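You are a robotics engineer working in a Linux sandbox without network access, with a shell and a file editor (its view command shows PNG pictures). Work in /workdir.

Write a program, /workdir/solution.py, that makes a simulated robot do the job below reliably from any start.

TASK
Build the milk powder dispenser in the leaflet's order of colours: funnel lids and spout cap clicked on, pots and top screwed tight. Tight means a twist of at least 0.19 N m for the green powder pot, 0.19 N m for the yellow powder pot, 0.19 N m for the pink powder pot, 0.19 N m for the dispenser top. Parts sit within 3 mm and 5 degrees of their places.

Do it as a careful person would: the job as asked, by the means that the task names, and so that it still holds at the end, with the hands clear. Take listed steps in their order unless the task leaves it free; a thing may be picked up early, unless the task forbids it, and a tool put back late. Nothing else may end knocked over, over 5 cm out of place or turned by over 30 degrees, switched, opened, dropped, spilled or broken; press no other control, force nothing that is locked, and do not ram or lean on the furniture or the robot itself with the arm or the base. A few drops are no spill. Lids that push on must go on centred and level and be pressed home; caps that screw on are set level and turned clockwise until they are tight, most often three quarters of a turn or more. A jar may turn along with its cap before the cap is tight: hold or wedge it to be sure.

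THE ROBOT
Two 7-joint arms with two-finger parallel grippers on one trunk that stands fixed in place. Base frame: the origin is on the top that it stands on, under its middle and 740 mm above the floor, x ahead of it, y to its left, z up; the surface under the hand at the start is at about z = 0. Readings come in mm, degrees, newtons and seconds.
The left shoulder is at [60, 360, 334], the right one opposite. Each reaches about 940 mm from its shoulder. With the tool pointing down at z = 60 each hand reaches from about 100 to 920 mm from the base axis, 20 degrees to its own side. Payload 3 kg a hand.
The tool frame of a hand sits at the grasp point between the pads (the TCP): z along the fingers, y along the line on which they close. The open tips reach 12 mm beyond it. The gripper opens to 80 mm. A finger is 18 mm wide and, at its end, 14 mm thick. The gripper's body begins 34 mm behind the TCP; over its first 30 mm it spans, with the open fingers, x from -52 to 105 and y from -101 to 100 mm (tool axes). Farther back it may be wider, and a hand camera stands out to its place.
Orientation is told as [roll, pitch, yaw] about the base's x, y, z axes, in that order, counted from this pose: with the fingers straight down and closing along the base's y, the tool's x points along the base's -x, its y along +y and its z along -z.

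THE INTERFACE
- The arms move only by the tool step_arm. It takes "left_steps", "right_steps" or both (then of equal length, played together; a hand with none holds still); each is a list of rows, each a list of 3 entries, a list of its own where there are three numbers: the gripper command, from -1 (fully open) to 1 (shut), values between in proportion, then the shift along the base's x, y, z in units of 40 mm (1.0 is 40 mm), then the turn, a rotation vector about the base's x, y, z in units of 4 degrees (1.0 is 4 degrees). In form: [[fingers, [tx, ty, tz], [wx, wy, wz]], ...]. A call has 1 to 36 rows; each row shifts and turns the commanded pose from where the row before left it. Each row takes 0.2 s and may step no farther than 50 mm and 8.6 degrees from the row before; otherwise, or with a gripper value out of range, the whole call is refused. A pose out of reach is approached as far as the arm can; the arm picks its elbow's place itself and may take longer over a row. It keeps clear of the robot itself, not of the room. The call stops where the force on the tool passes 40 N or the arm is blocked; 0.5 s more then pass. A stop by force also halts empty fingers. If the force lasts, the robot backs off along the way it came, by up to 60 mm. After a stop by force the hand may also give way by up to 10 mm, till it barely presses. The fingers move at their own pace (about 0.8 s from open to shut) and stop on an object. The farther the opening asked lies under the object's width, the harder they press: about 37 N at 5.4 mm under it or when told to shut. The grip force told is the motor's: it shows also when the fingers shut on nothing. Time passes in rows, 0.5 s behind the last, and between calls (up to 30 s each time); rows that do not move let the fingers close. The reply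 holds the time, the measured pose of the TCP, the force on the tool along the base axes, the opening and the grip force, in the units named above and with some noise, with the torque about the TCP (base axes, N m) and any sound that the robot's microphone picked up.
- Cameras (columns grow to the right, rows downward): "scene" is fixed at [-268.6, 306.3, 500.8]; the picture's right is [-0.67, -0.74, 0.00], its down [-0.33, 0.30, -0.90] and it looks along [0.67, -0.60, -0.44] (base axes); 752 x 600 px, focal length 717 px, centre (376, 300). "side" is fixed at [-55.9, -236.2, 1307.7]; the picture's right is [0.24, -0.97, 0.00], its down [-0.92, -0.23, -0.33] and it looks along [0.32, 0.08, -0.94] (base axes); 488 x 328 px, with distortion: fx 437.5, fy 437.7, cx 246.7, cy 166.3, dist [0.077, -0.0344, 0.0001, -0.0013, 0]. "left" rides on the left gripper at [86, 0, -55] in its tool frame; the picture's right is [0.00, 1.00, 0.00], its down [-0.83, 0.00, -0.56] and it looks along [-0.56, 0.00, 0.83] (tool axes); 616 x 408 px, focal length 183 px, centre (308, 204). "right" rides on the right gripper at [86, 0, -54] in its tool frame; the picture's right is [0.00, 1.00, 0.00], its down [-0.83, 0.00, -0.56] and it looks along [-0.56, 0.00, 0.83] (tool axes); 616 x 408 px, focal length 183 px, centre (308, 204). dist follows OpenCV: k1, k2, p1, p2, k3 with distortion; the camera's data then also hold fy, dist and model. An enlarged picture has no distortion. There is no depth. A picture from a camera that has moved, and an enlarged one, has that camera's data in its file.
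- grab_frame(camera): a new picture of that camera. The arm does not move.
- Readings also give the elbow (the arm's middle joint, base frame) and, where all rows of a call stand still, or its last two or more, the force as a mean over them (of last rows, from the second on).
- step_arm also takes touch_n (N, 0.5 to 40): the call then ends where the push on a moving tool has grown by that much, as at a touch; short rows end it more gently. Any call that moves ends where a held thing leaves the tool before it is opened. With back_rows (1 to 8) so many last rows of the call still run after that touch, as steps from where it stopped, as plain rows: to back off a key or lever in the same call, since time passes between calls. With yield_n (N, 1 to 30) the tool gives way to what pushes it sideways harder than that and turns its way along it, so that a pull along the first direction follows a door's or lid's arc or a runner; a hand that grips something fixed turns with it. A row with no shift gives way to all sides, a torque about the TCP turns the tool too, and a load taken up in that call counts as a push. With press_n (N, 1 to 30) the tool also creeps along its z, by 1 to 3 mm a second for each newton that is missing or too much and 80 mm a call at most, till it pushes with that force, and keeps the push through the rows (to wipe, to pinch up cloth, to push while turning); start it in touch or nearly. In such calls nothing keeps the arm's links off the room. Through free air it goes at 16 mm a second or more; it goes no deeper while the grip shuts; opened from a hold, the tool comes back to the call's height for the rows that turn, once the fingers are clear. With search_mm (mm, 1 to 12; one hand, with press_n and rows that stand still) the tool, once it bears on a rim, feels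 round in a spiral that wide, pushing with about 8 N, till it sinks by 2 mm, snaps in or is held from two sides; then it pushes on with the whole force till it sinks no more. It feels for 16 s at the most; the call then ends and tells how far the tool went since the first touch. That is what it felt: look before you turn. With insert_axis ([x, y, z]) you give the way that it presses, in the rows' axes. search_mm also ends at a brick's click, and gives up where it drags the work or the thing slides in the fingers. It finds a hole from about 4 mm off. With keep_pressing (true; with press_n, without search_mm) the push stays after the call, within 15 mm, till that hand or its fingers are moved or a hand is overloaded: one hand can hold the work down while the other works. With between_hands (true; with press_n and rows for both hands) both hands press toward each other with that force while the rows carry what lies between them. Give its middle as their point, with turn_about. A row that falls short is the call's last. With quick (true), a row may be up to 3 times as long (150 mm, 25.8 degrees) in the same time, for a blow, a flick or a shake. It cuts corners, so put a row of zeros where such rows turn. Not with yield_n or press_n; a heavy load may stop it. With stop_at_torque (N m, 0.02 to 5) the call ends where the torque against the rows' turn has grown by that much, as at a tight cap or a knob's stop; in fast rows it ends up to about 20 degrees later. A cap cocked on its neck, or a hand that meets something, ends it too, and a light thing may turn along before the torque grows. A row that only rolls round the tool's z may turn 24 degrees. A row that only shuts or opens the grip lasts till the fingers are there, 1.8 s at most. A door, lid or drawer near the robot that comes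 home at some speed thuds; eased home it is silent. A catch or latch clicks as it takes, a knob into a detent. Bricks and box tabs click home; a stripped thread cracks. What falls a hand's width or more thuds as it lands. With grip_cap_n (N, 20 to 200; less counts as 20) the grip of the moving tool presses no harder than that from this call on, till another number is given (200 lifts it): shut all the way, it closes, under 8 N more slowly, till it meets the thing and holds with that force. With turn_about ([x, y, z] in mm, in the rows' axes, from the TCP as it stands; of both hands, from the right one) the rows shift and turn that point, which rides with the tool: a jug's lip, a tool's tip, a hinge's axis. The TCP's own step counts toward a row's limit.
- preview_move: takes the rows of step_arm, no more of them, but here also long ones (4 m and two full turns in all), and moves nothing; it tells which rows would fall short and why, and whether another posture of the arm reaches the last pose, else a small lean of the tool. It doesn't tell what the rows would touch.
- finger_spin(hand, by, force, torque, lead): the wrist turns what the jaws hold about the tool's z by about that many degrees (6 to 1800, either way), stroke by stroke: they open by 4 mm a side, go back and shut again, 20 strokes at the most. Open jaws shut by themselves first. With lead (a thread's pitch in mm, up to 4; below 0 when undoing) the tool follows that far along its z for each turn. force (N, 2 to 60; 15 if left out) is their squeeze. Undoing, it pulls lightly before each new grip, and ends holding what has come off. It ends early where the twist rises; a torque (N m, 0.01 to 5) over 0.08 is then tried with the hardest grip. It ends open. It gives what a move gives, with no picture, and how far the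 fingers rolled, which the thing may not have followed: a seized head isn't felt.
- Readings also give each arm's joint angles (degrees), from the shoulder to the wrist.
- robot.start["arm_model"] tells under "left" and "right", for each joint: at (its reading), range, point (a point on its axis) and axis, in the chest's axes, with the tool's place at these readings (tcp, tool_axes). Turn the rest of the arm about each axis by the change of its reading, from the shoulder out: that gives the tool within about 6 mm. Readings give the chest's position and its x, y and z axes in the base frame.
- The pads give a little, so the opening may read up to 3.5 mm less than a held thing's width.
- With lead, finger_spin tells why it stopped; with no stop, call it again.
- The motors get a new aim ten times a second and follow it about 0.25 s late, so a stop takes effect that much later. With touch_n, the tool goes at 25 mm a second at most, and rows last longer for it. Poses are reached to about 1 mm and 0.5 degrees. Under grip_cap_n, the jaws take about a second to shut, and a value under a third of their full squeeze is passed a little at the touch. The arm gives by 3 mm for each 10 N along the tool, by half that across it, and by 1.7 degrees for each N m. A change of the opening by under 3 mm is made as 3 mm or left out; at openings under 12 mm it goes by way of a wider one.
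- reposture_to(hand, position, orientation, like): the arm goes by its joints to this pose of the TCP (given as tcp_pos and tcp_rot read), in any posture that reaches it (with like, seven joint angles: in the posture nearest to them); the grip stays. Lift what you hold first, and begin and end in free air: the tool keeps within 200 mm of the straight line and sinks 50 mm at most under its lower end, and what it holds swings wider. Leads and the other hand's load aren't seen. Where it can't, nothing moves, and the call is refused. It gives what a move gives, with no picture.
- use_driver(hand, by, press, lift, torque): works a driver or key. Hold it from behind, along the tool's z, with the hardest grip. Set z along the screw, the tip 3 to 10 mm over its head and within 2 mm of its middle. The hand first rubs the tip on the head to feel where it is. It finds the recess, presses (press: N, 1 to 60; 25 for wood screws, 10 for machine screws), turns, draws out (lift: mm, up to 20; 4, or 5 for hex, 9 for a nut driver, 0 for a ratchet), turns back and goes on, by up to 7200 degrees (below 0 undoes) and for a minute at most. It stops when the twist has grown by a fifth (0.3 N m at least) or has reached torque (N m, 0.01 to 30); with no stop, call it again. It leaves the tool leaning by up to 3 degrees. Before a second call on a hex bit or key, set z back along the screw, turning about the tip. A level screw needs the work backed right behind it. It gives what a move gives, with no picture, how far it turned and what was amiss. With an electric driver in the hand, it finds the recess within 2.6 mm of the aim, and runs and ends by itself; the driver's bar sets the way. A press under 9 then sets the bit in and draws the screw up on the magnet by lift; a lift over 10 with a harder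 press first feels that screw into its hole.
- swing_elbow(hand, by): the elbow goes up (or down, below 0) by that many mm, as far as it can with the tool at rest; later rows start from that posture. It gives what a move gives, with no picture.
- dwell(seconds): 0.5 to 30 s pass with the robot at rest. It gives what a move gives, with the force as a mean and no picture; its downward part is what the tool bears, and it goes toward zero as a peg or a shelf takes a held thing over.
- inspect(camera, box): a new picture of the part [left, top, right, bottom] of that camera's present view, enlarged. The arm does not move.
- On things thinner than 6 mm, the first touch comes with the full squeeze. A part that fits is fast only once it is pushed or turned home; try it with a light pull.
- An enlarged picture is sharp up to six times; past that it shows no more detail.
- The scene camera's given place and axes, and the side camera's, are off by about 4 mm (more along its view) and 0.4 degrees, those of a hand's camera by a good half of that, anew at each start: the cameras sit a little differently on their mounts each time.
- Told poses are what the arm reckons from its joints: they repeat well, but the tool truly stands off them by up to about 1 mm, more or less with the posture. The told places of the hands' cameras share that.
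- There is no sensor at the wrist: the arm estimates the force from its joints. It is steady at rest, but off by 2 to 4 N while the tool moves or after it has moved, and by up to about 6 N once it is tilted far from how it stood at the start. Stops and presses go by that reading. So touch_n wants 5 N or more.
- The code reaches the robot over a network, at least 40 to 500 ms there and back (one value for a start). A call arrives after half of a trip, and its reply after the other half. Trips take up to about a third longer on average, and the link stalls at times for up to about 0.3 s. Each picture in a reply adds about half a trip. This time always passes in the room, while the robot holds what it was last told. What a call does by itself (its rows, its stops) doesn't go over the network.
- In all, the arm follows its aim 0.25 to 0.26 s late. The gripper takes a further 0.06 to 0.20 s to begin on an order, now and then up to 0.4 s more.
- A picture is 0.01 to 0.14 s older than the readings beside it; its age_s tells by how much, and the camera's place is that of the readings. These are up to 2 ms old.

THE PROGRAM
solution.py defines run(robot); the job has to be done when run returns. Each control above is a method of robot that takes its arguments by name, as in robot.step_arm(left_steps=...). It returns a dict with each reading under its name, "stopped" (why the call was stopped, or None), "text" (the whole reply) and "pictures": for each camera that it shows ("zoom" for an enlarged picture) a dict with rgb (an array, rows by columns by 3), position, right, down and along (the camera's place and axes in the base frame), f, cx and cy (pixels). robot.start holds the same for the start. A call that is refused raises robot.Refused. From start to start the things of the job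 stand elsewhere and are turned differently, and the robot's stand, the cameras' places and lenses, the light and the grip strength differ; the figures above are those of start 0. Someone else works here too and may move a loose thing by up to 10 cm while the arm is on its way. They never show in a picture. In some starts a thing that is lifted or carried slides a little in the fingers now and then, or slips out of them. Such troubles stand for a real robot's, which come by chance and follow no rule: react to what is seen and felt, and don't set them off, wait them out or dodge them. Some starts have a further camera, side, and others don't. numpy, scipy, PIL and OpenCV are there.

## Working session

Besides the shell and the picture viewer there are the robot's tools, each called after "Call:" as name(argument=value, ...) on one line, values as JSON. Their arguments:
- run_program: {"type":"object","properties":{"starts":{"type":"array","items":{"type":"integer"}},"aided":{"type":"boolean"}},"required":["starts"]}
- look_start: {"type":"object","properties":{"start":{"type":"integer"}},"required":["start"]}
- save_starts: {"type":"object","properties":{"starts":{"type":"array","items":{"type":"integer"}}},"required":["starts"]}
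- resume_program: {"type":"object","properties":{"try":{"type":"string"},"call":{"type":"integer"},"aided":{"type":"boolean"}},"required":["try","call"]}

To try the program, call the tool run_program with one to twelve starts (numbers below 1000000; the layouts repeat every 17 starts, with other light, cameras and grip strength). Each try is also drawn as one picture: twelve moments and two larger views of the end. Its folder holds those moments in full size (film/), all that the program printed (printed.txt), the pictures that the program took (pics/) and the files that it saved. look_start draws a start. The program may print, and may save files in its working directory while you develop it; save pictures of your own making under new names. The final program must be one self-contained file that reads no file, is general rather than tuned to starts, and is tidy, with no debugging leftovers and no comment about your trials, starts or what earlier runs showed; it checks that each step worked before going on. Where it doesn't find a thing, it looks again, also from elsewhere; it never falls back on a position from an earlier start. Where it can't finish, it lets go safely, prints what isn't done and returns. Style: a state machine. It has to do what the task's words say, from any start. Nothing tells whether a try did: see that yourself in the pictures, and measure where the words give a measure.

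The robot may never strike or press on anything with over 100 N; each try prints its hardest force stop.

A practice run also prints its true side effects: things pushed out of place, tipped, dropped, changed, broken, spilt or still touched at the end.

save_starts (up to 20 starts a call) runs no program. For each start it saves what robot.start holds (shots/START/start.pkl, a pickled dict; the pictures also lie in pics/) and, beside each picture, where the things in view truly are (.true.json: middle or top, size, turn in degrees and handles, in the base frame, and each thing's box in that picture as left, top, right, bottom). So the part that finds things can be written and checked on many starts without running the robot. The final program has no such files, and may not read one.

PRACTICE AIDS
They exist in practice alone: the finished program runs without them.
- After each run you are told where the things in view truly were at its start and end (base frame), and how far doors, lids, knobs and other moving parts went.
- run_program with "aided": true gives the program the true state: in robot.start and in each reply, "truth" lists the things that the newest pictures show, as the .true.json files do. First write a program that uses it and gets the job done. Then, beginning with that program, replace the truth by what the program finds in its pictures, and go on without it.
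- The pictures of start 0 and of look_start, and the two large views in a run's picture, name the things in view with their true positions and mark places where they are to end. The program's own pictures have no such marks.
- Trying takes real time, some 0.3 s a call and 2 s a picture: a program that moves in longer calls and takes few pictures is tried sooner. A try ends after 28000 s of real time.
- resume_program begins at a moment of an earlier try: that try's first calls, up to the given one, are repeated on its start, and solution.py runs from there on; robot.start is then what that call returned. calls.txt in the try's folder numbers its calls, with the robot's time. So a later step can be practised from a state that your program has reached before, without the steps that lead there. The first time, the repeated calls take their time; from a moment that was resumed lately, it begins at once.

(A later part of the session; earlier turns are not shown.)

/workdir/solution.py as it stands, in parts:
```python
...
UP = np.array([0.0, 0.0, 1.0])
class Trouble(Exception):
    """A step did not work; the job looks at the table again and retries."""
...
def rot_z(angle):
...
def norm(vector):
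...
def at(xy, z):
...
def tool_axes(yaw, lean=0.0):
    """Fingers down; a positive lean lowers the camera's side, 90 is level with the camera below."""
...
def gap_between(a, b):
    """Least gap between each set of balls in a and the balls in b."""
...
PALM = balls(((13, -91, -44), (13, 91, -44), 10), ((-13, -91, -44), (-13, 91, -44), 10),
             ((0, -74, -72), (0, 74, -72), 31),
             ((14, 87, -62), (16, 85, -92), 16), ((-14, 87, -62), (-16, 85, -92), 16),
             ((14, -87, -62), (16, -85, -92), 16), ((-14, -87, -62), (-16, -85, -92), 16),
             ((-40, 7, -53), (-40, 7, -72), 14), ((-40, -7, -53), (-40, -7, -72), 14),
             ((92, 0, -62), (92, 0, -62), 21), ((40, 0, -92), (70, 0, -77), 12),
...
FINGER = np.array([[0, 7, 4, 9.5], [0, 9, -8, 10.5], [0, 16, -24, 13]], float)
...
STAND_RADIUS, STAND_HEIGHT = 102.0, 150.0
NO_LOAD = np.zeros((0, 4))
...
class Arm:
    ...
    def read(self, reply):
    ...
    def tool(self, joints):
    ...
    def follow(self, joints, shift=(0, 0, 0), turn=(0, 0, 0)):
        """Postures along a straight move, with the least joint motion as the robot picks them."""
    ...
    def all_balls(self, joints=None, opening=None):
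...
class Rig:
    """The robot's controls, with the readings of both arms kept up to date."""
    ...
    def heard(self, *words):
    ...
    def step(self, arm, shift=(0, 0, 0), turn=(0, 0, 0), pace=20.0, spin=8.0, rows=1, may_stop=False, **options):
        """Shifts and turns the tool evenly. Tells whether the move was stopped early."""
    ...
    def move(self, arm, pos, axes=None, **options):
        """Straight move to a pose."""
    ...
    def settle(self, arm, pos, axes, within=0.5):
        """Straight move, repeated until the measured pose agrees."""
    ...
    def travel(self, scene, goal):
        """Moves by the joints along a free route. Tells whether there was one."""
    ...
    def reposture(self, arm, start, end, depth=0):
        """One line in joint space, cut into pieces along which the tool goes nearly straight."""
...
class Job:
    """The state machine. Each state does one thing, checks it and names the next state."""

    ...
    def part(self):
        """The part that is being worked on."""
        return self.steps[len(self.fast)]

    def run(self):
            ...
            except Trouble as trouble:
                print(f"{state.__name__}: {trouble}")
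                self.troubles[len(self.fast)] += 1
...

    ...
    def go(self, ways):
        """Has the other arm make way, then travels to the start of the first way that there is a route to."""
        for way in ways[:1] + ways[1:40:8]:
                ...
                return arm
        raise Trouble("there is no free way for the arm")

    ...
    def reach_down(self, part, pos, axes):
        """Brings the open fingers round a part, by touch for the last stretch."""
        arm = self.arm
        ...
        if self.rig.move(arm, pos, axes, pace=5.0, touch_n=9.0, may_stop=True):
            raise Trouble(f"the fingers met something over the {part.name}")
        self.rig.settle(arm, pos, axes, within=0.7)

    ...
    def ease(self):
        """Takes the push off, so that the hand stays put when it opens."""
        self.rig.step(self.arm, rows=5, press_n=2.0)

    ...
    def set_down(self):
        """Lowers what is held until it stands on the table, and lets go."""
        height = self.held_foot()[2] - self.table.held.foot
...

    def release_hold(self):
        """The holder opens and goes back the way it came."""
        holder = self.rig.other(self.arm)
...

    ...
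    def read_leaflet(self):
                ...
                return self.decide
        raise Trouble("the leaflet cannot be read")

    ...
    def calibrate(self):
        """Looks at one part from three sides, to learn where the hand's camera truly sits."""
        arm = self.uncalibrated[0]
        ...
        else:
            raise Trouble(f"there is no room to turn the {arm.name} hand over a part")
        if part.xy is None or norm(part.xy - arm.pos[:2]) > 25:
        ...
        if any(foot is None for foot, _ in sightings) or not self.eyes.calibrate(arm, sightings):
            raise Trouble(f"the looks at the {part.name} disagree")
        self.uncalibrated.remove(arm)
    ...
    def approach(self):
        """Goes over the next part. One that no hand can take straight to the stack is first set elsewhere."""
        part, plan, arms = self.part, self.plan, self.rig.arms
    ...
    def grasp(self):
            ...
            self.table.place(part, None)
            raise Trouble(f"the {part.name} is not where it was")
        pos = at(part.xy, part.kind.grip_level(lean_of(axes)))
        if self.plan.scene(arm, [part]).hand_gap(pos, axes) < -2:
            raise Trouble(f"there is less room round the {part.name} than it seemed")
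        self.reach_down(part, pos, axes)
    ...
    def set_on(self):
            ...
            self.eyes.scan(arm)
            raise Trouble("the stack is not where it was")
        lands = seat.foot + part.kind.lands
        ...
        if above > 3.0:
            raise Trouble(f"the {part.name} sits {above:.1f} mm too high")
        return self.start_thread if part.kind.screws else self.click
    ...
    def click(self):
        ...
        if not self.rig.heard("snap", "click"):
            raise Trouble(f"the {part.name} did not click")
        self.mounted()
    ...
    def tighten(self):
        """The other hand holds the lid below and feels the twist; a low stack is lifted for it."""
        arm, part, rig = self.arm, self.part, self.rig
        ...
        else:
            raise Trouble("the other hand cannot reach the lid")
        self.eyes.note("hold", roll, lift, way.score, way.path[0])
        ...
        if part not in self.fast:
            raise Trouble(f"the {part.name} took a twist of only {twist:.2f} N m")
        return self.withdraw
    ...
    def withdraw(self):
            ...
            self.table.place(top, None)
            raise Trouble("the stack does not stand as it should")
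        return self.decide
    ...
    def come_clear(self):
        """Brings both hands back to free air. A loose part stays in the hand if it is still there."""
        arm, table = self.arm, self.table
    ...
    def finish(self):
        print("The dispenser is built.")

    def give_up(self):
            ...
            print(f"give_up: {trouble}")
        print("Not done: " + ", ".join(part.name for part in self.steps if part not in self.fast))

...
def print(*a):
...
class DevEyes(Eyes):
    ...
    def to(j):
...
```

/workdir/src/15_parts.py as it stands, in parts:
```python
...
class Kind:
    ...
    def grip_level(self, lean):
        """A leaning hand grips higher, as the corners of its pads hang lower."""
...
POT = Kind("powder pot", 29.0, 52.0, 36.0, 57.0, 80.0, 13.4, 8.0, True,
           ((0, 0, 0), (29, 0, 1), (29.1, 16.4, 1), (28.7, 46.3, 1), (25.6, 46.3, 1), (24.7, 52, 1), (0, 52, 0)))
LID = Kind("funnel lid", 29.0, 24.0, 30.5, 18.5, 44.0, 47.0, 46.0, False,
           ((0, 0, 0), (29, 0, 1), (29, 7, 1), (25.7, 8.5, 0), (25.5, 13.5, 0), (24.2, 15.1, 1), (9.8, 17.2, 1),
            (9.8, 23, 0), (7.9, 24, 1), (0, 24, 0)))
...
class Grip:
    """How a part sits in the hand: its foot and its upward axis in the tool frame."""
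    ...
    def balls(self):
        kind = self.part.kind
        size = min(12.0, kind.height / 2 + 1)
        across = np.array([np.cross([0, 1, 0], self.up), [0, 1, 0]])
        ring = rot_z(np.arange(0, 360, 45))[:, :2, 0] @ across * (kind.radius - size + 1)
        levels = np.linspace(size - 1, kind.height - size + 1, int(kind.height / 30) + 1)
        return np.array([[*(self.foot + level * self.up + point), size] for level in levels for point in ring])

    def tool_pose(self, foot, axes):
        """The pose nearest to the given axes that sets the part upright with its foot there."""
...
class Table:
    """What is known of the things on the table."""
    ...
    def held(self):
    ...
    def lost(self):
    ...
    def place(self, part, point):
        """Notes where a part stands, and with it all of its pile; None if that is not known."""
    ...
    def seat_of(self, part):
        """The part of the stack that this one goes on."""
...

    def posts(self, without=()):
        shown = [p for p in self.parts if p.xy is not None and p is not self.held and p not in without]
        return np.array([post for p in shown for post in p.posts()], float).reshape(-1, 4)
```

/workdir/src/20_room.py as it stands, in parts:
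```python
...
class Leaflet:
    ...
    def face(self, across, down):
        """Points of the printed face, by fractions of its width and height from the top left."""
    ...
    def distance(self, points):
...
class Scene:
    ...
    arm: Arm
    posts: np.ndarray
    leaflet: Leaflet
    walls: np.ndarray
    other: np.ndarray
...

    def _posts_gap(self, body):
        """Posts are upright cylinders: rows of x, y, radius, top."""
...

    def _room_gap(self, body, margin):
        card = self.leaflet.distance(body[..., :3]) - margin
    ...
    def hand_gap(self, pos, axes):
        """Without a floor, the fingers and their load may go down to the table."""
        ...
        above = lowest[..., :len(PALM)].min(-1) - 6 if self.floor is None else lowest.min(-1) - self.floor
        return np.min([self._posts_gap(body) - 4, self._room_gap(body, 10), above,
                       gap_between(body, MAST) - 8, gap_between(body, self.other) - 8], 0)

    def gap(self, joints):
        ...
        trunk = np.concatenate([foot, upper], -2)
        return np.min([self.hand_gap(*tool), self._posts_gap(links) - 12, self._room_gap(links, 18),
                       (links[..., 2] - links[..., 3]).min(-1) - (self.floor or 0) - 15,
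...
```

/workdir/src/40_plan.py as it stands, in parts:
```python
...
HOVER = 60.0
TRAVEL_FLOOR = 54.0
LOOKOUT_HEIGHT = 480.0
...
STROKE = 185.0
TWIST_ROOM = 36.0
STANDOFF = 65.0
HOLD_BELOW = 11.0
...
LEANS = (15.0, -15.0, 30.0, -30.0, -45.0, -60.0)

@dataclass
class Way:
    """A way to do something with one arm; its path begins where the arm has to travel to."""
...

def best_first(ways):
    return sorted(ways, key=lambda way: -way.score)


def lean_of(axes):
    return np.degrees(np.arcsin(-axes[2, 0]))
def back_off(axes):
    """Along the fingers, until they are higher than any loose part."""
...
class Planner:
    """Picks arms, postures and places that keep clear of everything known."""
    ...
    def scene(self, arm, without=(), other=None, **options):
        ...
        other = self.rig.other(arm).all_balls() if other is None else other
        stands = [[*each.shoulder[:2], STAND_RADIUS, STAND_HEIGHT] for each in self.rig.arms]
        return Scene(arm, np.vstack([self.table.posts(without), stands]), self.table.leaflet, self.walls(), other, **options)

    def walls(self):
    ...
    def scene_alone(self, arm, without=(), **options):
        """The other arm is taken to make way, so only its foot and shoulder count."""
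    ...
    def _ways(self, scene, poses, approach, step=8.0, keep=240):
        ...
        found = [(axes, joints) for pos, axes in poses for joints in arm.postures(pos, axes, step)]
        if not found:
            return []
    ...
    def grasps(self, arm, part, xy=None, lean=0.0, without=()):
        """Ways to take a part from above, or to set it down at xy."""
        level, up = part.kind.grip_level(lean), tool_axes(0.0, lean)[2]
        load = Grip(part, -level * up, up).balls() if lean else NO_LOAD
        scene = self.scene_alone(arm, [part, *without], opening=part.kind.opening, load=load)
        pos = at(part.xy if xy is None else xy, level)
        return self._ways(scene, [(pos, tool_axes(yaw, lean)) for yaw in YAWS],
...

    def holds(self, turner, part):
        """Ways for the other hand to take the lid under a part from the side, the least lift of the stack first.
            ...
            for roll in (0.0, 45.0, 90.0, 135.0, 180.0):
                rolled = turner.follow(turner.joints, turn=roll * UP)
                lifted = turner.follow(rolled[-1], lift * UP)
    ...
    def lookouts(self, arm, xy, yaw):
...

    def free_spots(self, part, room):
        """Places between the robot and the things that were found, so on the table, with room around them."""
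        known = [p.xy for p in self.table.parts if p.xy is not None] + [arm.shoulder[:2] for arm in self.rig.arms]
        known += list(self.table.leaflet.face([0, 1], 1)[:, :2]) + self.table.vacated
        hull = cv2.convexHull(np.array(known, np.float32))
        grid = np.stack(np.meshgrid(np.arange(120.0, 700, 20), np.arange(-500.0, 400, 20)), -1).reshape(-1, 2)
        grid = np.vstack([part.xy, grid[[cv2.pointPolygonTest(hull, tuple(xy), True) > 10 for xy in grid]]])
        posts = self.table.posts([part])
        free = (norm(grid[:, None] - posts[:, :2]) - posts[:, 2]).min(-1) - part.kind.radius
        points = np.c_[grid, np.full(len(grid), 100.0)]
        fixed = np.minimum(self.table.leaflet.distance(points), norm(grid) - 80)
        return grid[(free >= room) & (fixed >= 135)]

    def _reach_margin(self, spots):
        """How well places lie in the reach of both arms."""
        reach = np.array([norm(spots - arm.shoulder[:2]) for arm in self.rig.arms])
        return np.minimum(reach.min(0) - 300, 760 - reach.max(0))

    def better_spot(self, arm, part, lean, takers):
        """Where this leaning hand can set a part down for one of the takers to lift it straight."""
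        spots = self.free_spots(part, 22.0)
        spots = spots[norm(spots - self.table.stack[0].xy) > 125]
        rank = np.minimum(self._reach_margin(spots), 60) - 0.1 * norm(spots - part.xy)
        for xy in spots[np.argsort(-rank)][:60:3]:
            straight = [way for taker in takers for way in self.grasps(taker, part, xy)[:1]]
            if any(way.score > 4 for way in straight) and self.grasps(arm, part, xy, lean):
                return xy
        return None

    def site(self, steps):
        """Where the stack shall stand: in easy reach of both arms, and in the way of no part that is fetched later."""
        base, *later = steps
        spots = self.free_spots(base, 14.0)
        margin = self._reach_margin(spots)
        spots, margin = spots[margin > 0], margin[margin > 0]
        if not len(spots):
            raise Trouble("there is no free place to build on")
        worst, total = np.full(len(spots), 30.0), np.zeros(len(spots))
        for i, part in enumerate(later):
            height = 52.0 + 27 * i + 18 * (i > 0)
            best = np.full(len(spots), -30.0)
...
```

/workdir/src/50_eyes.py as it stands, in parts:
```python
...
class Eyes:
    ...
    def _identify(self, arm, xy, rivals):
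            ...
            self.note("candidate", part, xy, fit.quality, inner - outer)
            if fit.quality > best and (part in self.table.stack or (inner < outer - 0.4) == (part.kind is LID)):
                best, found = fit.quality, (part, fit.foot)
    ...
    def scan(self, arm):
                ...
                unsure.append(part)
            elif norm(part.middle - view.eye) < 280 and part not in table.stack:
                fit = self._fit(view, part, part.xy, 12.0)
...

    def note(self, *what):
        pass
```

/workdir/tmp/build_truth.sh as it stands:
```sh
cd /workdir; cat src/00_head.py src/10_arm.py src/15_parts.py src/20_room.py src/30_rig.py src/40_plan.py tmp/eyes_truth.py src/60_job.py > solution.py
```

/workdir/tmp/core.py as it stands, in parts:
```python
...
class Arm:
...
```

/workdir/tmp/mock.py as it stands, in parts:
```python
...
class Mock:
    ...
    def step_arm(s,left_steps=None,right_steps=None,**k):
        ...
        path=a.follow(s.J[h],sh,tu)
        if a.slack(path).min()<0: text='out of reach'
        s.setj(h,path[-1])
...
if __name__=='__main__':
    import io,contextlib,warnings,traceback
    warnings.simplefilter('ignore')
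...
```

```bash
cd /workdir && cp -r src tmp/src_018b && python3 - <<'EOF'
import re
def sub(f,a,b,n=1):
    s=open(f).read(); assert s.count(a)>=1,(f,a); assert n!=1 or s.count(a)==1,(f,a,s.count(a)); open(f,'w').write(s.replace(a,b))
# parts
f='src/15_parts.py'
sub(f,'''        kind = self.part.kind
        size = min(12.0, kind.height / 2 + 1)
        across = np.array([np.cross([0, 1, 0], self.up), [0, 1, 0]])
        ring = rot_z(np.arange(0, 360, 45))[:, :2, 0] @ across * (kind.radius - size + 1)
        levels = np.linspace(size - 1, kind.height - size + 1, int(kind.height / 30) + 1)
        return np.array([[*(self.foot + level * self.up + point), size] for level in levels for point in ring])
''','''        """The part and all that hangs under it."""
        part = self.part
        size = min(12.0, part.top / 2 + 1)
        across = np.array([np.cross([0, 1, 0], self.up), [0, 1, 0]])
        ring = rot_z(np.arange(0, 360, 45))[:, :2, 0] @ across * ((POT if part.foot else part.kind).radius - size + 1)
        levels = np.linspace(size - 1, part.top - size + 1, int(part.top / 30) + 1) - part.foot
        return np.array([[*(self.foot + level * self.up + point), size] for level in levels for point in ring])
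''')
sub(f,'''        shown = [p for p in self.parts if p.xy is not None and p is not self.held and p not in without]''',
'''        shown = [p for p in self.parts if p.xy is not None and p not in self.pile(self.held) and p not in without]''')
# room
f='src/20_room.py'
sub(f,'''    posts: np.ndarray
''','''    posts: np.ndarray
    stands: np.ndarray
''')
s=open(f).read(); i=s.index("    def _posts_gap"); k=s.index("    def _room_gap"); s=s[:i]+s[k:]
s=s.replace('''@dataclass
class Scene:''','''def gap_to_posts(body, posts):
    """Least gap between each set of balls and upright cylinders, given as rows of x, y, radius, top."""
    x, y, radius, top = posts.T
    beside = np.hypot(body[..., 0:1] - x, body[..., 1:2] - y) - radius
    above = body[..., 2:3] - top
    outside = np.hypot(np.maximum(beside, 0), np.maximum(above, 0)) + np.minimum(np.maximum(beside, above), 0)
    return (outside - body[..., 3:]).min((-1, -2), initial=1e3)


@dataclass
class Scene:''')
s=s.replace("        return np.min([self._posts_gap(body) - 4, self._room_gap(body, 10), above,\n","        bare = body[..., :len(PALM) + 2 * len(FINGER), :]\n        return np.min([gap_to_posts(body, self.posts) - 4, gap_to_posts(bare, self.stands) - 3, self._room_gap(body, 10), above,\n")
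s=s.replace("self._posts_gap(links) - 12","gap_to_posts(links, np.vstack([self.posts, self.stands])) - 12")
open(f,'w').write(s)
# planner
f='src/40_plan.py'
sub(f,'''        stands = [[*each.shoulder[:2], STAND_RADIUS, STAND_HEIGHT] for each in self.rig.arms]
        return Scene(arm, np.vstack([self.table.posts(without), stands]), self.table.leaflet, self.walls(), other, **options)''',
'''        stands = np.array([[*each.shoulder[:2], STAND_RADIUS, STAND_HEIGHT] for each in self.rig.arms])
        return Scene(arm, self.table.posts(without), stands, self.table.leaflet, self.walls(), other, **options)''')
sub(f,'''        scene = self.scene_alone(arm, [part, *without], opening=part.kind.opening, load=load)
        pos = at(part.xy if xy is None else xy, level)''','''        scene = self.scene_alone(arm, [*self.table.pile(part), *without], opening=part.kind.opening, load=load)
        pos = at(part.xy if xy is None else xy, part.foot + level)''')
sub(f,'''"""Ways to take a part from above, or to set it down at xy."""''','''"""Ways to take a part from above, with all of its pile, or to set it down at xy."""''')
sub(f,"    def holds(self, turner, part):","    def holds(self, turner, joints, part):")
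sub(f,"turner.follow(turner.joints, turn=roll * UP)","turner.follow(joints, turn=roll * UP)")
s=open(f).read(); i=s.index("    def free_spots(")
s=s[:i]+'''    def free_spots(self, part, room):
        """Places between the robot and the things that were found, so on the table, with room around them."""
        pile = self.table.pile(part)
        known = [p.xy for p in self.table.parts if p.xy is not None] + [arm.shoulder[:2] for arm in self.rig.arms]
        known += list(self.table.leaflet.face([0, 1], 1)[:, :2]) + self.table.vacated
        hull = cv2.convexHull(np.array(known, np.float32))
        grid = np.stack(np.meshgrid(np.arange(120.0, 700, 20), np.arange(-500.0, 400, 20)), -1).reshape(-1, 2)
        grid = np.vstack([part.xy, grid[[cv2.pointPolygonTest(hull, tuple(xy), True) > 10 for xy in grid]]])
        posts = self.table.posts(pile)
        free = (norm(grid[:, None] - posts[:, :2]) - posts[:, 2]).min(-1, initial=1e3) - pile[0].kind.radius
        points = np.c_[grid, np.full(len(grid), 100.0)]
        fixed = np.minimum(self.table.leaflet.distance(points), norm(grid) - 80)
        return grid[(free >= room) & (fixed >= 135)]

    def _reaches(self, spots):
        """Distances from the nearer and from the farther shoulder."""
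        return np.sort([norm(spots - arm.shoulder[:2]) for arm in self.rig.arms], 0)

    def _reach_margin(self, spots):
        """How well places lie in the reach of both arms."""
        near, far = self._reaches(spots)
        return np.minimum(near - 300, 760 - far)

    def better_spot(self, arm, part, lean, takers):
        """Where this leaning hand can set a part down for one of the takers to lift it straight."""
        spots = self.free_spots(part, 22.0)
        spots = spots[norm(spots - self.table.stack[0].xy) > 125]
        rank = np.minimum(self._reach_margin(spots), 60) - 0.1 * norm(spots - part.xy)
        for xy in spots[np.argsort(-rank)][:60:3]:
            straight = [way for taker in takers for way in self.grasps(taker, part, xy)[:1]]
            if any(way.score > 4 for way in straight) and self.grasps(arm, part, xy, lean):
                return xy
        return None

    def _passage(self, spots, part, height, without):
        """How well a part can still be fetched if a stack of that height stands at these spots."""
        for lean in (0.0, *LEANS):
            options = [self.grasps(arm, part, lean=lean, without=without) for arm in self.rig.arms]
            marks = []
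            for way in (way for ways in options for way in ways[::len(ways) // 40 + 1]):
                body = way.arm.all_balls(way.path[-1])
                body = body[body[:, 2] - body[:, 3] < height + 10]
                gap = (norm(spots[:, None] - body[:, :2]) - body[:, 3]).min(-1) - POT.radius - 8
                marks.append(np.clip(gap, -30, 30) - max(0.0, 10 - way.score))
            if marks:
                return np.max(marks, 0)
        return np.full(len(spots), 30.0)

    def site(self, steps, shunned):
        """Where the stack shall stand: in easy reach of both arms, and in the way of no part that is fetched later."""
        base = steps[0]
        spots = self.free_spots(base, 14.0)
        for xy in shunned:
            spots = spots[norm(spots - xy) > 70]
        spots = spots[self._reach_margin(spots) > 0]
        if not len(spots):
            raise Trouble("there is no free place to build on")
        marks = [self._passage(spots, part, 25.0 + 27 * i + 18 * (i > 1), steps[:i])
                 for i, part in enumerate(steps) if part not in self.table.stack]
        marks = np.array(marks + [np.full(len(spots), 30.0)])
        ease = np.minimum(self._reach_margin(spots), 80) + np.minimum(self._reaches(spots)[1], 560)
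        stays = norm(spots - base.xy) < 1
        return spots[np.argmax(marks.min(0) + 0.1 * marks.sum(0) + 0.2 * ease + 6 * len(self.table.stack) * stays)]
'''
open(f,'w').write(s)
# eyes
f='src/50_eyes.py'
s=open(f).read()
s=re.sub(r'(\n +self\.note\(.*\))',r'\1  # dev',s)
s=s.replace('''
    def note(self, *what):
        pass
''','')
s=s.replace("(part in self.table.stack or (inner","(part.foot > 0 or (inner").replace("< 280 and part not in table.stack:","< 280 and part.foot == 0:")
open(f,'w').write(s)
EOF
cat > src/60_job.py <<'EOF'


# ----------------------------------------------------------------------- job

TWIST_AIMED = 0.42
EASY_GRASP = 2.0
TRIES = 10
LOOKOUTS = (("right", (400, -330), 0), ("left", (350, 90), 0), ("left", (350, 90), -150), ("right", (400, -330), 120),
            ("left", (280, 200), 180), ("right", (280, -150), 180), ("right", (350, -400), -90), ("left", (300, 150), 90),
            ("left", (400, -100), -60), ("right", (300, -50), 45))


class Job:
    """The state machine. Each state does one thing, checks it and names the next state."""

    def __init__(self, robot):
        self.rig = Rig(robot)
        self.table = Table()
        self.plan = Planner(self.rig, self.table)
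        self.eyes = Eyes(self.rig, self.table)
        self.steps = list(self.table.parts)
        self.fast = []
        self.uncalibrated = list(self.rig.arms)
        self.arm = self.rig.arms[0]
        self.way = self.cargo = self.spot = self.site = None
        self.shunned = []
        self.retreat = []
        self.thread_left = 0.0
        self.troubles = Counter()
        self.misses = Counter()

    @property
    def part(self):
        """The part that is being worked on."""
        return self.steps[len(self.fast)]

    def run(self):
        state = self.take_stand
        while state:
            try:
                state = state()
            except Exception as trouble:
                print(f"{state.__name__}: {trouble}")
                isinstance(trouble, Trouble) or print(__import__("traceback").format_exc())  # dev
                if state == self.give_up:
                    break
                self.troubles[len(self.fast)] += 1
                state = self.recover if self.troubles[len(self.fast)] <= TRIES else self.give_up
        undone = [part.name for part in self.steps if part not in self.fast]
        print("Not done: " + ", ".join(undone) if undone else "The dispenser is built.")

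    # -- shared moves

    def make_way(self, arm, needed):
        """Takes an arm out of a space that is given as balls."""
        if gap_between(arm.all_balls(), needed) < 70:
            scene = self.plan.scene(arm, floor=TRAVEL_FLOOR)
            any(self.rig.travel(scene, away) for away in self.plan.ways_out(arm, needed))

    def go(self, ways):
        """Has the other arm make way, then travels to the start of the first way that there is a route to."""
        for way in ways[:1] + ways[1:40:8]:
            arm, other = way.arm, self.rig.other(way.arm)
            postures = np.array([*np.linspace(arm.joints, way.path[0], 5)[1:], *way.path[::3]])
            self.make_way(other, np.concatenate(arm.all_balls(postures)))
            if gap_between(arm.all_balls(way.path), other.all_balls()).min() < 10:
                continue
            if self.rig.travel(self.plan.scene(arm, floor=TRAVEL_FLOOR), way.path[0]):
                self.way = way
                return arm
        raise Trouble("there is no free way for the arm")

    def go_empty(self, ways, part):
        """Opens the fingers for this part first."""
        for arm in self.rig.arms:
            if any(way.arm is arm for way in ways[:40]) and abs(arm.opening - part.kind.opening) > 1:
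                self.rig.grip(arm, part.kind.opening)
        self.arm = self.go(ways)

    def reach_down(self, part, pos, axes):
        """Brings the open fingers round a part, by touch for the last stretch."""
        arm = self.arm
        self.rig.move(arm, pos + back_off(axes) * (part.top + 20 - pos[2]) / HOVER, axes)
        if self.rig.move(arm, pos, axes, pace=5.0, touch_n=9.0, may_stop=True):
            raise Trouble(f"the fingers met something over the {part.name}")
        self.rig.settle(arm, pos, axes, within=0.7)

    def shut(self, arm, width):
        """Shuts the fingers on something of that width."""
        self.rig.grip(arm, 0.0)
        if abs(arm.width - width) > 5:
            raise Trouble(f"the {arm.name} fingers shut to {arm.width} mm, not {width}")

    def take(self, part):
        arm = self.arm
        self.shut(arm, part.kind.grip_width)
        self.table.grip = Grip(part, (at(part.xy, part.foot) - arm.pos) @ arm.axes, UP @ arm.axes)
        arm.load = self.table.grip.balls()

    def check_grip(self, fresh=False):
        part = self.table.held
        if abs(self.arm.width - part.kind.grip_width) > 5 or not self.eyes.in_hand(self.arm, fresh):
            raise Trouble(f"the {part.name} is not in the fingers as it was")

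    def held_foot(self):
        return self.arm.pos + self.arm.axes @ self.table.grip.foot

    def let_go(self):
        part = self.table.held
        self.table.place(part, self.held_foot())
        self.arm.load, self.table.grip = NO_LOAD, None
        self.rig.grip(self.arm, part.kind.opening)

    def ease(self):
        """Takes the push off, so that the hand stays put when it opens."""
        self.rig.step(self.arm, rows=5, press_n=2.0)

    def lower(self, depth):
        """Gently down, until it touches."""
        self.rig.step(self.arm, -depth * UP, pace=1.0, touch_n=6.0, may_stop=True)

    def set_down(self):
        """Lowers what is held until it stands on the table, and lets go."""
        height = lambda: self.held_foot()[2] - self.table.held.foot
        if height() > 12:
            self.rig.step(self.arm, (10 - height()) * UP, pace=5.0, touch_n=9.0, may_stop=True)
        self.lower(max(height(), 0.0) + 6)
        self.let_go()

    def release_hold(self):
        """The holder opens and goes back the way it came."""
        holder = self.rig.other(self.arm)
        self.rig.grip(holder, 80.0)
        while self.retreat:
            joints = self.retreat.pop()
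            try:
                self.rig.move(holder, *holder.tool(joints), pace=12.0)
            except Trouble:
                self.rig.reposture(holder, holder.joints, joints)

    def fittings(self, arm):
        seat = self.table.seat_of(self.part)
        return self.plan.fittings(arm, self.part, seat.xy, seat.foot + self.part.kind.lands)

    def shun_site(self, why):
        """Has the stack moved elsewhere."""
        self.shunned = [*self.shunned[-2:], self.table.stack[0].xy]
        self.site = None
        raise Trouble(why)

    # -- states that look

    def take_stand(self):
        for arm in self.rig.arms:
            self.rig.step(arm, (LOOKOUT_HEIGHT - arm.pos[2]) * UP, pace=35.0)
        for arm, (_, xy, _) in zip(self.rig.arms, LOOKOUTS):
            self.rig.move(arm, at(xy, LOOKOUT_HEIGHT), tool_axes(0.0), pace=35.0)
        return self.read_leaflet

    def read_leaflet(self):
        for turn in (0.0, 40.0, -80.0):
            for arm in self.rig.arms if turn else ():
                self.rig.step(arm, turn=turn * UP, spin=20.0)
            order = self.eyes.read_leaflet()
            if order:
                self.steps[:8] = [self.table.part(kind, colour) for colour in order for kind in (POT, LID)]
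                self.table.stack, self.fast = self.steps[:1], self.steps[:1]
                return self.decide
        raise Trouble("the leaflet cannot be read")

    def search(self):
        for name, xy, yaw in LOOKOUTS:
            ways = self.plan.lookouts(self.rig.arms[name == "left"], xy, yaw)
            if ways:
                self.eyes.scan(self.go(ways))
            if not self.table.lost():
                return self.decide
        raise Trouble("not found: " + ", ".join(part.name for part in self.table.lost()))

    def calibrate(self):
        """Looks at one part from three sides, to learn where the hand's camera truly sits."""
        arm = self.uncalibrated[0]
        marks = [part for part in self.table.parts if part.kind in (POT, LID)]
        marks.sort(key=lambda part: abs(norm(part.xy - arm.shoulder[:2]) - 480))
        for part in marks[self.troubles[len(self.fast)] % 3:]:
            ways = self.plan.rolls(arm, part)
            if ways and ways[0].score > 8:
                self.go(ways)
                self.eyes.scan(arm)
                break
        else:
            raise Trouble(f"there is no room to turn the {arm.name} hand over a part")
        if part.xy is None or norm(part.xy - arm.pos[:2]) > 25:
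            return self.decide
        sightings = []
        for turn in (0.0, -90.0, -90.0):
            if turn:
                self.rig.step(arm, turn=turn * UP, spin=20.0)
            sightings.append((self.eyes.measure(arm, part, depth=10.0), arm.axes))
        if any(foot is None for foot, _ in sightings) or not self.eyes.calibrate(arm, sightings):
            raise Trouble(f"the looks at the {part.name} disagree")
        self.uncalibrated.remove(arm)
        return self.decide

    def decide(self):
        table = self.table
        if table.leaflet is None:
            return self.take_stand
        if table.lost():
            return self.search
        if self.uncalibrated:
            return self.calibrate
        if table.held:
            return self.carry if self.spot is None else self.put_down
        if len(self.fast) == len(self.steps):
            return self.finish
        if self.site is None or norm(table.stack[0].xy - self.site) > 25:
            return self.choose_site
        return self.regrip if self.part in table.stack else self.approach

    # -- states that fetch

    def choose_site(self):
        """Picks where the stack shall stand, and goes to fetch it if that is elsewhere."""
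        top, plan = self.table.stack[-1], self.plan
        self.site = self.spot = plan.site(self.steps, self.shunned)
        if norm(self.site - top.xy) < 25:
            return self.decide
        options = [plan.grasps(arm, top, lean=lean) for lean in (0.0, *LEANS) for arm in self.rig.arms
                   if plan.grasps(arm, top, self.site, lean)]
        ways = max(filter(None, options), default=[], key=lambda ways: ways[0].score - 0.6 * abs(lean_of(ways[0].axes)))
        if not ways:
            self.shunned = [*self.shunned[-2:], self.site]
            raise Trouble(f"no hand can take the {top.name} to the chosen place")
        self.cargo = top
        self.go_empty(ways, top)
        return self.grasp

    def approach(self):
        """Goes over the next part. One that no hand can take straight to the stack is first set elsewhere."""
        part, plan, arms = self.part, self.plan, self.rig.arms
        self.cargo, self.spot = part, None
        takers = [arm for arm in arms if self.fittings(arm)]
        ways = best_first(way for arm in takers for way in plan.grasps(arm, part))
        if takers and (not ways or ways[0].score < EASY_GRASP):
            needed = ways[0].score + 6 if ways else -np.inf
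            options = filter(None, (plan.grasps(arm, part, lean=lean) for lean in (0.0, *LEANS) for arm in arms))
            for option in sorted(options, key=lambda ways: 0.2 * abs(lean_of(ways[0].axes)) - ways[0].score)[:4]:
                if option[0].score > needed:
                    self.spot = plan.better_spot(option[0].arm, part, lean_of(option[0].axes), takers)
                if self.spot is not None:
                    ways = option
                    break
        if not ways:
            self.shun_site(f"no hand can bring the {part.name} to the stack")
        self.go_empty(ways, part)
        return self.grasp

    def grasp(self):
        arm, part, axes = self.arm, self.cargo, self.way.axes
        planned = part.xy
        self.eyes.scan(arm)
        if self.table.lost() or norm(part.xy - planned) > 12:
            return self.decide
        if not self.eyes.locate(arm, part):
            self.table.place(part, None)
            raise Trouble(f"the {part.name} is not where it was")
        pos = at(part.xy, part.foot + part.kind.grip_level(lean_of(axes)))
        if self.plan.scene(arm, self.table.pile(part)).hand_gap(pos, axes) < -2:
            raise Trouble(f"there is less room round the {part.name} than it seemed")
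        self.reach_down(part, pos, axes)
        self.take(part)
        self.table.vacated.append(part.xy)
        self.check_grip(fresh=True)
        self.rig.step(arm, back_off(axes), pace=12.0)
        return self.decide

    def put_down(self):
        arm, part = self.arm, self.table.held
        self.go(self.plan.grasps(arm, part, self.spot, self.table.grip.lean))
        self.check_grip()
        pos, axes = self.table.grip.tool_pose(at(self.spot, part.foot), self.way.axes)
        self.rig.move(arm, pos + 11 * UP, axes, pace=12.0)
        self.set_down()
        self.rig.step(arm, back_off(arm.axes))
        return self.decide

    def carry(self):
        """Takes the part next to the stack; if it cannot be fitted there, back to the table."""
        ways = self.fittings(self.arm)
        if not ways:
            self.spot = self.plan.spare_spot(self.arm)
            return self.put_down
        self.go(ways)
        return self.set_on

    # -- states that fit

    def set_on(self):
        """Sets the part on the stack. After a miss it aims a little to one side."""
        arm, part = self.arm, self.part
        seat = self.table.seat_of(part)
        planned = seat.xy
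        self.check_grip()
        if not self.eyes.locate(arm, seat) or norm(seat.xy - planned) > 12:
            self.table.place(seat, None)
            self.eyes.scan(arm)
            raise Trouble("the stack is not where it was")
        lands = seat.foot + part.kind.lands
        aside = 1.5 * (self.misses[part] > 1) * rot_z(137.0 * self.misses[part])[:, 0]
        pos, axes = self.table.grip.tool_pose(at(seat.xy, lands) + aside, self.way.axes)
        self.rig.move(arm, pos + (self.table.stack[-1].top + 8 - lands) * UP, axes, pace=12.0)
        self.rig.settle(arm, pos + 9 * UP, axes)
        self.rig.sounds.clear()
        self.lower(14.0)
        above = self.held_foot()[2] - lands
        self.eyes.note("landed", part, above + part.kind.lands)  # dev
        if above > 3.0:
            self.misses[part] += 1
            raise Trouble(f"the {part.name} sits {above:.1f} mm too high")
        if not part.kind.screws:
            return self.click
        self.table.mount(part)
        self.thread_left = part.kind.lands - part.kind.seats
        return self.screw

    def click(self):
        arm, part = self.arm, self.part
        for force in (14.0, 30.0, 30.0):
            if not self.rig.heard("snap", "click"):
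                self.rig.step(arm, rows=8, press_n=force, may_stop=True)
        self.ease()
        self.eyes.note("pressed", part, self.held_foot()[2] - self.table.seat_of(part).foot, self.rig.sounds)  # dev
        if not self.rig.heard("snap", "click"):
            self.misses[part] += 1
            raise Trouble(f"the {part.name} did not click")
        self.table.mount(part)
        self.fast.append(part)
        self.let_go()
        return self.withdraw

    def screw(self):
        """Clockwise strokes under a push run the thread down; once it is home, the stack turns along."""
        arm, part = self.arm, self.part
        for _ in range(6):
            if not self.table.held:
                self.rig.step(arm, turn=STROKE * UP, spin=20.0)
                self.take(part)
            height = arm.pos[2]
            self.rig.step(arm, turn=-STROKE * UP, press_n=12.0 if self.thread_left > 2 else 24.0)
            self.ease()
            sunk = height - arm.pos[2]
            self.thread_left -= sunk
            self.eyes.note("stroke", part, sunk, self.rig.sounds)  # dev
            self.let_go()
            if sunk < 1.5 and self.thread_left < 2:
                return self.tighten
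        raise Trouble(f"the {part.name} does not run down its thread")

    def bring_holder(self):
        """Rolls the turning hand aside and brings the other one near. Gives the lift of the stack and its way."""
        arm, holder, rolled = self.arm, self.rig.other(self.arm), 0.0
        if holder.opening < 80:
            self.rig.grip(holder, 80.0)
        for roll, lift, way in islice(self.plan.holds(arm, arm.joints, self.part), 5):
            if roll != rolled:
                self.rig.step(arm, turn=(roll - rolled) * UP, spin=20.0)
                rolled = roll
            if self.rig.travel(self.plan.scene(holder, floor=TRAVEL_FLOOR), way.path[0]):
                self.eyes.note("hold", roll, lift, way.score, way.path[0])  # dev
                return lift, way
        raise Trouble("the other hand cannot reach the lid")

    def tighten(self):
        """The other hand holds the lid below and feels the twist; a low stack is lifted for it."""
        arm, holder, part, rig = self.arm, self.rig.other(self.arm), self.part, self.rig
        lift, way = self.bring_holder()
        self.take(part)
        if lift:
            self.check_grip(fresh=True)
            rig.step(arm, lift * UP, pace=10.0)
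            self.check_grip()
        pos = self.held_foot() - HOLD_BELOW * UP
        for back in (STANDOFF, 0.0):
            self.retreat.append(holder.joints)
            rig.move(holder, pos - back * way.axes[:, 2], way.axes, pace=10.0)
        rig.settle(holder, pos, way.axes, within=0.7)
        self.shut(holder, POT.grip_width)
        self.shut(arm, part.kind.grip_width)
        rest, twist = holder.moment[2], 0.0
        for _ in range(int(TWIST_ROOM / 2)):
            rig.step(arm, turn=-2 * UP)
            twist = rest - holder.moment[2]
            self.eyes.note("twist", twist)  # dev
            if twist >= TWIST_AIMED:
                self.fast.append(part)
                break
        self.eyes.note("twisted", part, holder.width, holder.force, arm.force, rig.sounds)  # dev
        self.release_hold()
        if lift:
            self.set_down()
        else:
            self.let_go()
        if part not in self.fast:
            raise Trouble(f"the {part.name} took a twist of only {twist:.2f} N m")
        return self.withdraw

    def regrip(self):
        """Goes back to a part that is on its thread but not yet tight, in a way that lets the other hand hold."""
        part = self.part
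        ways = best_first(way for arm in self.rig.arms for way in self.fittings(arm)[:60:10])
        ways = list(islice((way for way in ways if any(self.plan.holds(way.arm, way.path[-1], part))), 2))
        if not ways or self.troubles[len(self.fast)] % 4 == 3 and self.site is not None and not self.shunned:
            self.shun_site("both hands cannot work on the stack where it stands")
        self.go_empty(ways, part)
        if not self.eyes.locate(self.arm, part):
            self.table.place(part, None)
            raise Trouble("the stack is not where it was")
        self.reach_down(part, at(part.xy, part.foot + part.kind.grip_height), self.way.axes)
        self.take(part)
        return self.screw

    def withdraw(self):
        top = self.table.stack[-1]
        self.rig.step(self.arm, HOVER * UP)
        if not self.eyes.locate(self.arm, top):
            self.table.place(top, None)
            raise Trouble("the stack does not stand as it should")
        return self.decide

    # -- states that end or mend

    def come_clear(self):
        """Brings both hands back to free air. A loose part stays in the hand if it is still there."""
        arm, table = self.arm, self.table
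        if self.retreat:
            self.release_hold()
        if table.held and arm.width < table.held.kind.grip_width - 9:
            table.place(table.held, None)
            arm.load, table.grip = NO_LOAD, None
        if table.held in table.stack:
            self.set_down()
        if not table.held and arm.opening < 40:
            self.rig.grip(arm, 80.0)
        if table.leaflet and lean_of(arm.axes) < 45 and self.plan.scene(arm, floor=TRAVEL_FLOOR).hand_gap(arm.pos, arm.axes) < 0:
            self.rig.step(arm, back_off(arm.axes), pace=12.0)

    def recover(self):
        self.come_clear()
        return self.decide

    def finish(self):
        """Takes both hands well away from the stack."""
        top = self.table.stack[-1]
        for arm in self.rig.arms if top.xy is not None else ():
            self.make_way(arm, balls((at(top.xy, 0), at(top.xy, top.top), 80.0)))

    def give_up(self):
        self.come_clear()
        if self.table.held:
            self.spot = self.plan.spare_spot(self.arm)
            self.put_down()
        return self.finish if self.table.stack and self.troubles[len(self.fast)] <= TRIES + 1 else None


def run(robot):
    Job(robot).run()
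EOF
python3 - <<'EOF'
def sub(f,a,b,n=1):
    s=open(f).read(); assert s.count(a)>=1,(f,a); assert n!=1 or s.count(a)==1,(f,a,s.count(a)); open(f,'w').write(s.replace(a,b))
sub('/workdir/src/15_parts.py','''    def posts(self, without=()):''','''    def mount(self, part):
        seat = self.seat_of(part)
        part.xy, part.foot = seat.xy, seat.foot + part.kind.seats
        self.stack.append(part)

    def posts(self, without=()):''')
sub('/workdir/src/40_plan.py','''    def _passage(''','''    def spare_spot(self, arm):
        """The nearest place where the arm can set down what it holds."""
        grip = self.table.grip
        spots = self.free_spots(grip.part, 22.0)[1:]
        for xy in spots[np.argsort(norm(spots - arm.pos[:2]))][:150:5]:
            if self.grasps(arm, grip.part, xy, grip.lean):
                return xy
        raise Trouble(f"there is no place to set the {grip.part.name} down")

    def _passage(''')
sub('/workdir/src/60_job.py','''        if not ways or self.troubles[len(self.fast)] % 4 == 3 and self.site is not None and not self.shunned:
            self.shun_site(''','''        if not ways or self.misses[part] >= 3:
            self.misses[part] = 0
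            self.shun_site(''')
sub('/workdir/src/60_job.py','''        raise Trouble("the other hand cannot reach the lid")''','''        self.misses[self.part] += 1
        raise Trouble("the other hand cannot reach the lid")''')
EOF
cat > tmp/build.sh <<'EOF'
cd /workdir
if [ $# -eq 0 ]; then cat src/*.py | grep -v '  # dev$' > solution.py; else cat src/*.py $@ > solution.py; fi
python3 -m py_compile solution.py && rm -rf __pycache__
EOF
sh tmp/build.sh; export OPENBLAS_NUM_THREADS=1; (timeout 560 python3 tmp/mock.py 0 1 2 3 4 5 6 7 8 > tmp/mockA.txt 2>&1 &) ; timeout 560 python3 tmp/mock.py 9 10 11 12 13 14 15 16 | cut -c1-400; sleep 10; cut -c1-400 tmp/mockA.txt
```

```text
9 79s calls 317 travel 101 site [ 400. -100.] 10  ['hold 45/101/10', 'hold 45/47/-3', 'hold 45/0/11', 'hold 180/0/6', 'The dispenser is built.']
10 286s calls 307 travel 94 site [300.  40.] 10  ['tighten: the other hand cannot reach the lid', 'hold 45/123/0', 'hold 135/69/-12', 'hold 135/0/-1', 'hold 45/0/5', 'The dispenser is built.']
11 48s calls 308 travel 92 site [ 480. -220.] 10  ['hold 90/101/11', 'hold 90/25/0', 'hold 135/0/14', 'hold 90/0/4', 'The dispenser is built.']
12 31s calls 285 travel 79 site [ 379. -277.] 10  ['hold 90/101/3', 'hold 90/47/2', 'hold 135/0/13', 'hold 90/0/5', 'The dispenser is built.']
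13 50s calls 298 travel 95 site [ 420. -180.] 10  ['hold 180/79/3', 'hold 45/47/11', 'hold 45/0/11', 'hold 90/0/6', 'The dispenser is built.']
0 31s calls 274 travel 78 site [ 484. -239.] 10  ['hold 90/101/11', 'hold 90/25/1', 'hold 135/0/14', 'hold 90/0/4', 'The dispenser is built.']
1 72s calls 314 travel 102 site [360. -60.] 10  ['hold 180/79/-4', 'hold 180/25/0', 'hold 45/0/1', 'hold 180/0/2', 'The dispenser is built.']
2 43s calls 291 travel 83 site [ 440. -120.] 10  ['hold 180/79/-3', 'hold 180/25/2', 'hold 135/0/13', 'hold 45/0/4', 'The dispenser is built.']
3 24s calls 66 travel 18 site [ 340. -100.] 2  ['screw: the right hand fell short', 'recover: the right hand fell short', 'recover: the right hand fell short', 'recover: the right hand fell short', 'recover: the right hand fell short', 'recover: the right hand fell short', 'recover: the right hand fell short', 'recover: the right hand fell short', 'recover: the right hand fell short', 'recover: th
4 333s calls 343 travel 104 site [340. 120.] 10  ['tighten: the other hand cannot reach the lid', 'tighten: the other hand cannot reach the lid', 'tighten: the other hand cannot reach the lid', 'regrip: both hands cannot work on the stack where it stands', 'hold 90/79/2', 'hold 90/25/1', 'hold 135/0/11', 'hold 135/0/-2', 'The dispenser is built.']
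5 49s calls 315 travel 100 site [ 360. -320.] 10  ['hold 90/101/1', 'hold 45/47/2', 'hold 135/0/13', 'hold 90/0/5', 'The dispenser is built.']
```

```bash
cd /workdir && python3 - <<'EOF'
def sub(f,a,b,n=1):
    s=open(f).read(); assert s.count(a)>=1,(f,a); assert n!=1 or s.count(a)==1,(f,a,s.count(a)); open(f,'w').write(s.replace(a,b))
f='src/40_plan.py'
sub(f,'''    def _reaches(self, spots):
        """Distances from the nearer and from the farther shoulder."""
        return np.sort([norm(spots - arm.shoulder[:2]) for arm in self.rig.arms], 0)

    def _reach_margin(self, spots):
        """How well places lie in the reach of both arms."""
        near, far = self._reaches(spots)
        return np.minimum(near - 300, 760 - far)
''','''    def _reach_margin(self, spots):
        """How well places lie in the reach of both arms."""
        reach = np.array([norm(spots - arm.shoulder[:2]) for arm in self.rig.arms])
        return np.minimum(reach.min(0) - 300, 760 - reach.max(0))

    def cramp(self, turner, part, spots):
        """What it costs that the other arm has to fold up, to hold a stack at these spots while this one turns."""
        return 0.15 * part.kind.screws * np.maximum(570 - norm(spots - self.rig.other(turner).shoulder[:2]), 0)
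''')
sub(f,"marks.append(np.clip(gap, -30, 30) - max(0.0, 10 - way.score))","marks.append(np.clip(gap, -30, 30) - max(0.0, 10 - way.score) - self.cramp(way.arm, part, spots))")
sub(f,"        ease = np.minimum(self._reach_margin(spots), 80) + np.minimum(self._reaches(spots)[1], 560)\n","        ease = np.minimum(self._reach_margin(spots), 60)\n")
sub(f,'''def best_first(ways):
    return sorted(ways, key=lambda way: -way.score)


''','')
f='src/60_job.py'
sub(f,"        ways = best_first(way for arm in takers for way in plan.grasps(arm, part))\n","        ways = self.ranked(way for arm in takers for way in plan.grasps(arm, part))\n")
sub(f,"        ways = best_first(way for arm in self.rig.arms for way in self.fittings(arm)[:60:10])\n","        ways = self.ranked(way for arm in self.rig.arms for way in self.fittings(arm)[:60:10])\n")
sub(f,'''    def shun_site(''','''    def ranked(self, ways):
        """Ways of both arms to handle the next part, best first."""
        return sorted(ways, key=lambda way: 0.5 * self.plan.cramp(way.arm, self.part, self.site) - way.score)

    def shun_site(''')
sub('tmp/mock.py',"if a.slack(path).min()<0: text='out of reach'","if a.slack(path).min()<0: text='out of reach'; print('LIMIT',path[0].round(),path[-1].round()); path=np.clip(path,a.low+.1,a.high-.1)")
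EOF
export OPENBLAS_NUM_THREADS=1; (timeout 570 python3 tmp/mock.py 3 4 1 6 7 8 0 2 5 > tmp/mockA.txt 2>&1 &) ; timeout 570 python3 tmp/mock.py 10 14 15 16 9 11 12 13 | cut -c1-400; sleep 5; cut -c1-400 tmp/mockA.txt
```

```text
10 89s calls 303 travel 96 site [340.  -0.] 10  ['hold 180/79/-1', 'hold 180/25/-4', 'hold 45/0/-2', 'hold 45/0/3', 'The dispenser is built.']
14 80s calls 303 travel 91 site [ 360. -120.] 10  ['hold 180/79/2', 'hold 180/25/2', 'hold 180/0/11', 'hold 180/0/4', 'The dispenser is built.']
15 43s calls 285 travel 81 site [440. 180.] 10  ['hold 135/79/3', 'hold 45/25/2', 'hold 135/0/12', 'hold 90/0/6', 'The dispenser is built.']
16 61s calls 296 travel 93 site [ 580. -180.] 10  ['hold 90/101/3', 'hold 45/47/2', 'hold 45/0/10', 'hold 135/0/4', 'The dispenser is built.']
9 50s calls 313 travel 105 site [ 426. -110.] 10  ['hold 45/101/11', 'hold 45/47/12', 'hold 45/0/11', 'hold 45/0/3', 'The dispenser is built.']
11 56s calls 318 travel 99 site [ 480. -220.] 10  ['hold 90/101/11', 'LIMIT [ 92.  12.   6. 167. 127.  -2.  77.] [ 51. -35.  63. 187.  73.  32. 145.]', 'grasp: the right hand fell short', 'LIMIT [ 51. -35.  63. 174.  73.  32. 119.] [ 57. -54.  51. 176.  60.  51. 127.]', 'recover: the right hand fell short', 'LIMIT [ 57. -54.  51. 174.  60.  51. 119.] [ 57. -66.  40. 172.  49.  65. 122.]', 'recover
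12 35s calls 297 travel 90 site [ 379. -277.] 10  ['hold 90/101/3', 'hold 90/47/2', 'LIMIT [  16.   12.   -8.  167. -123.   -2.  -79.] [  53.  -29.  -54.  186.  -65.   26. -14', 'grasp: the right hand fell short', 'LIMIT [  53.  -29.  -54.  174.  -65.   26. -146.] [  49.  -50.  -45.  176.  -54.   46. -15', 'recover: the right hand fell short', 'hold 90/0/10', 'hold 180/0/5', 'The dispenser is buil
13 63s calls 298 travel 94 site [ 460. -200.] 10  ['hold 180/79/0', 'hold 45/47/11', 'hold 90/0/11', 'hold 90/0/4', 'The dispenser is built.']
3 36s calls 281 travel 86 site [ 489. -266.] 10  ['hold 90/101/11', 'hold 180/25/0', 'hold 45/0/10', 'hold 0/0/2', 'The dispenser is built.']
4 39s calls 284 travel 78 site [360. 140.] 10  ['hold 180/79/3', 'LIMIT [ 55.  13.   9. 166. 122.  -2.  47.] [ 18. -29.  56. 186.  66.  26. 113.]', 'grasp: the left hand fell short', 'hold 45/25/3', 'hold 135/0/13', 'hold 135/0/6', 'The dispenser is built.']
1 52s calls 310 travel 98 site [ 320. -100.] 10  ['hold 180/79/-2', 'hold 180/25/-2', 'hold 180/0/9', 'hold 180/0/4', 'The dispenser is built.']
6 92s calls 313 travel 109 site [300. -60.] 10  ['hold 180/101/-1', 'hold 180/25/-10', 'hold 45/0/7', 'hold 45/0/0', 'The dispenser is built.']
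7 87s calls 329 travel 113 site [ 399. -100.] 10  ['hold 45/145/10', 'hold 180/91/2', 'hold 45/0/11', 'hold 45/0/2', 'The dispenser is built.']
8 37s calls 287 travel 78 site [ 428. -190.] 10  ['hold 180/79/0', 'hold 180/25/0', 'hold 180/0/11', 'hold 90/0/4', 'The dispenser is built.']
0 36s calls 292 travel 96 site [ 484. -239.] 10  ['hold 90/101/11', 'hold 45/47/10', 'hold 45/0/11', 'hold 45/0/6', 'The dispenser is built.']
2 48s calls 313 travel 105 site [ 440. -120.] 10  ['hold 180/79/-3', 'hold 180/25/-4', 'hold 45/0/12', 'hold 180/0/4', 'The dispenser is built.']
```

```bash
cd /workdir && cat > tmp/d2.py <<'EOF'
exec(open('/workdir/tmp/mock1.py').read())
st=Rig.step
def spy(s,arm,shift=(0,0,0),turn=(0,0,0),**k):
    j0=arm.joints
    try: return st(s,arm,shift,turn,**k)
    except Trouble: print('step',np.array(shift),np.array(turn),j0,k); raise
Rig.step=spy
j=until(4,'grasp'); w=j.way; print(j.cargo.name,j.cargo.xy,j.spot,lean_of(w.axes),w.score); print(w.path); print(w.arm.tool(w.path)[0])
EOF
export OPENBLAS_NUM_THREADS=1; timeout 200 python3 -u tmp/d2.py | head -60
```

```text
hold 180/79/3
LIMIT [ 55.  13.   9. 166. 122.  -2.  47.] [ 18. -29.  56. 186.  66.  26. 113.]
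step [-0. -0. 60.] [0 0 0] [ 55.3  12.5   9.4 166.4 122.4  -2.4  47.1] {'pace': 12.0}
grasp the left hand fell short
yellow powder pot [207. 217.] None -0.0 11.848780085260184
[[-22.3   8.   75.6 161.3 154.6 -18.3   2.5]
 [-10.9   9.7  66.8 162.3 146.6 -16.4  12.8]
 [  0.   10.8  58.1 163.4 139.2 -14.1  22.6]
 [ 12.9  11.4  47.5 164.7 132.  -11.3  32.3]
 [ 31.4  11.7  30.5 165.1 128.7  -7.6  37.4]
 [ 48.6  13.7  13.2 163.9 131.5  -4.1  35. ]]
[[207.  217.   96. ]
 [207.  217.   84. ]
 [207.  217.   72. ]
 [207.  217.   60. ]
 [207.  216.7  48.2]
 [207.  217.   36. ]]
```

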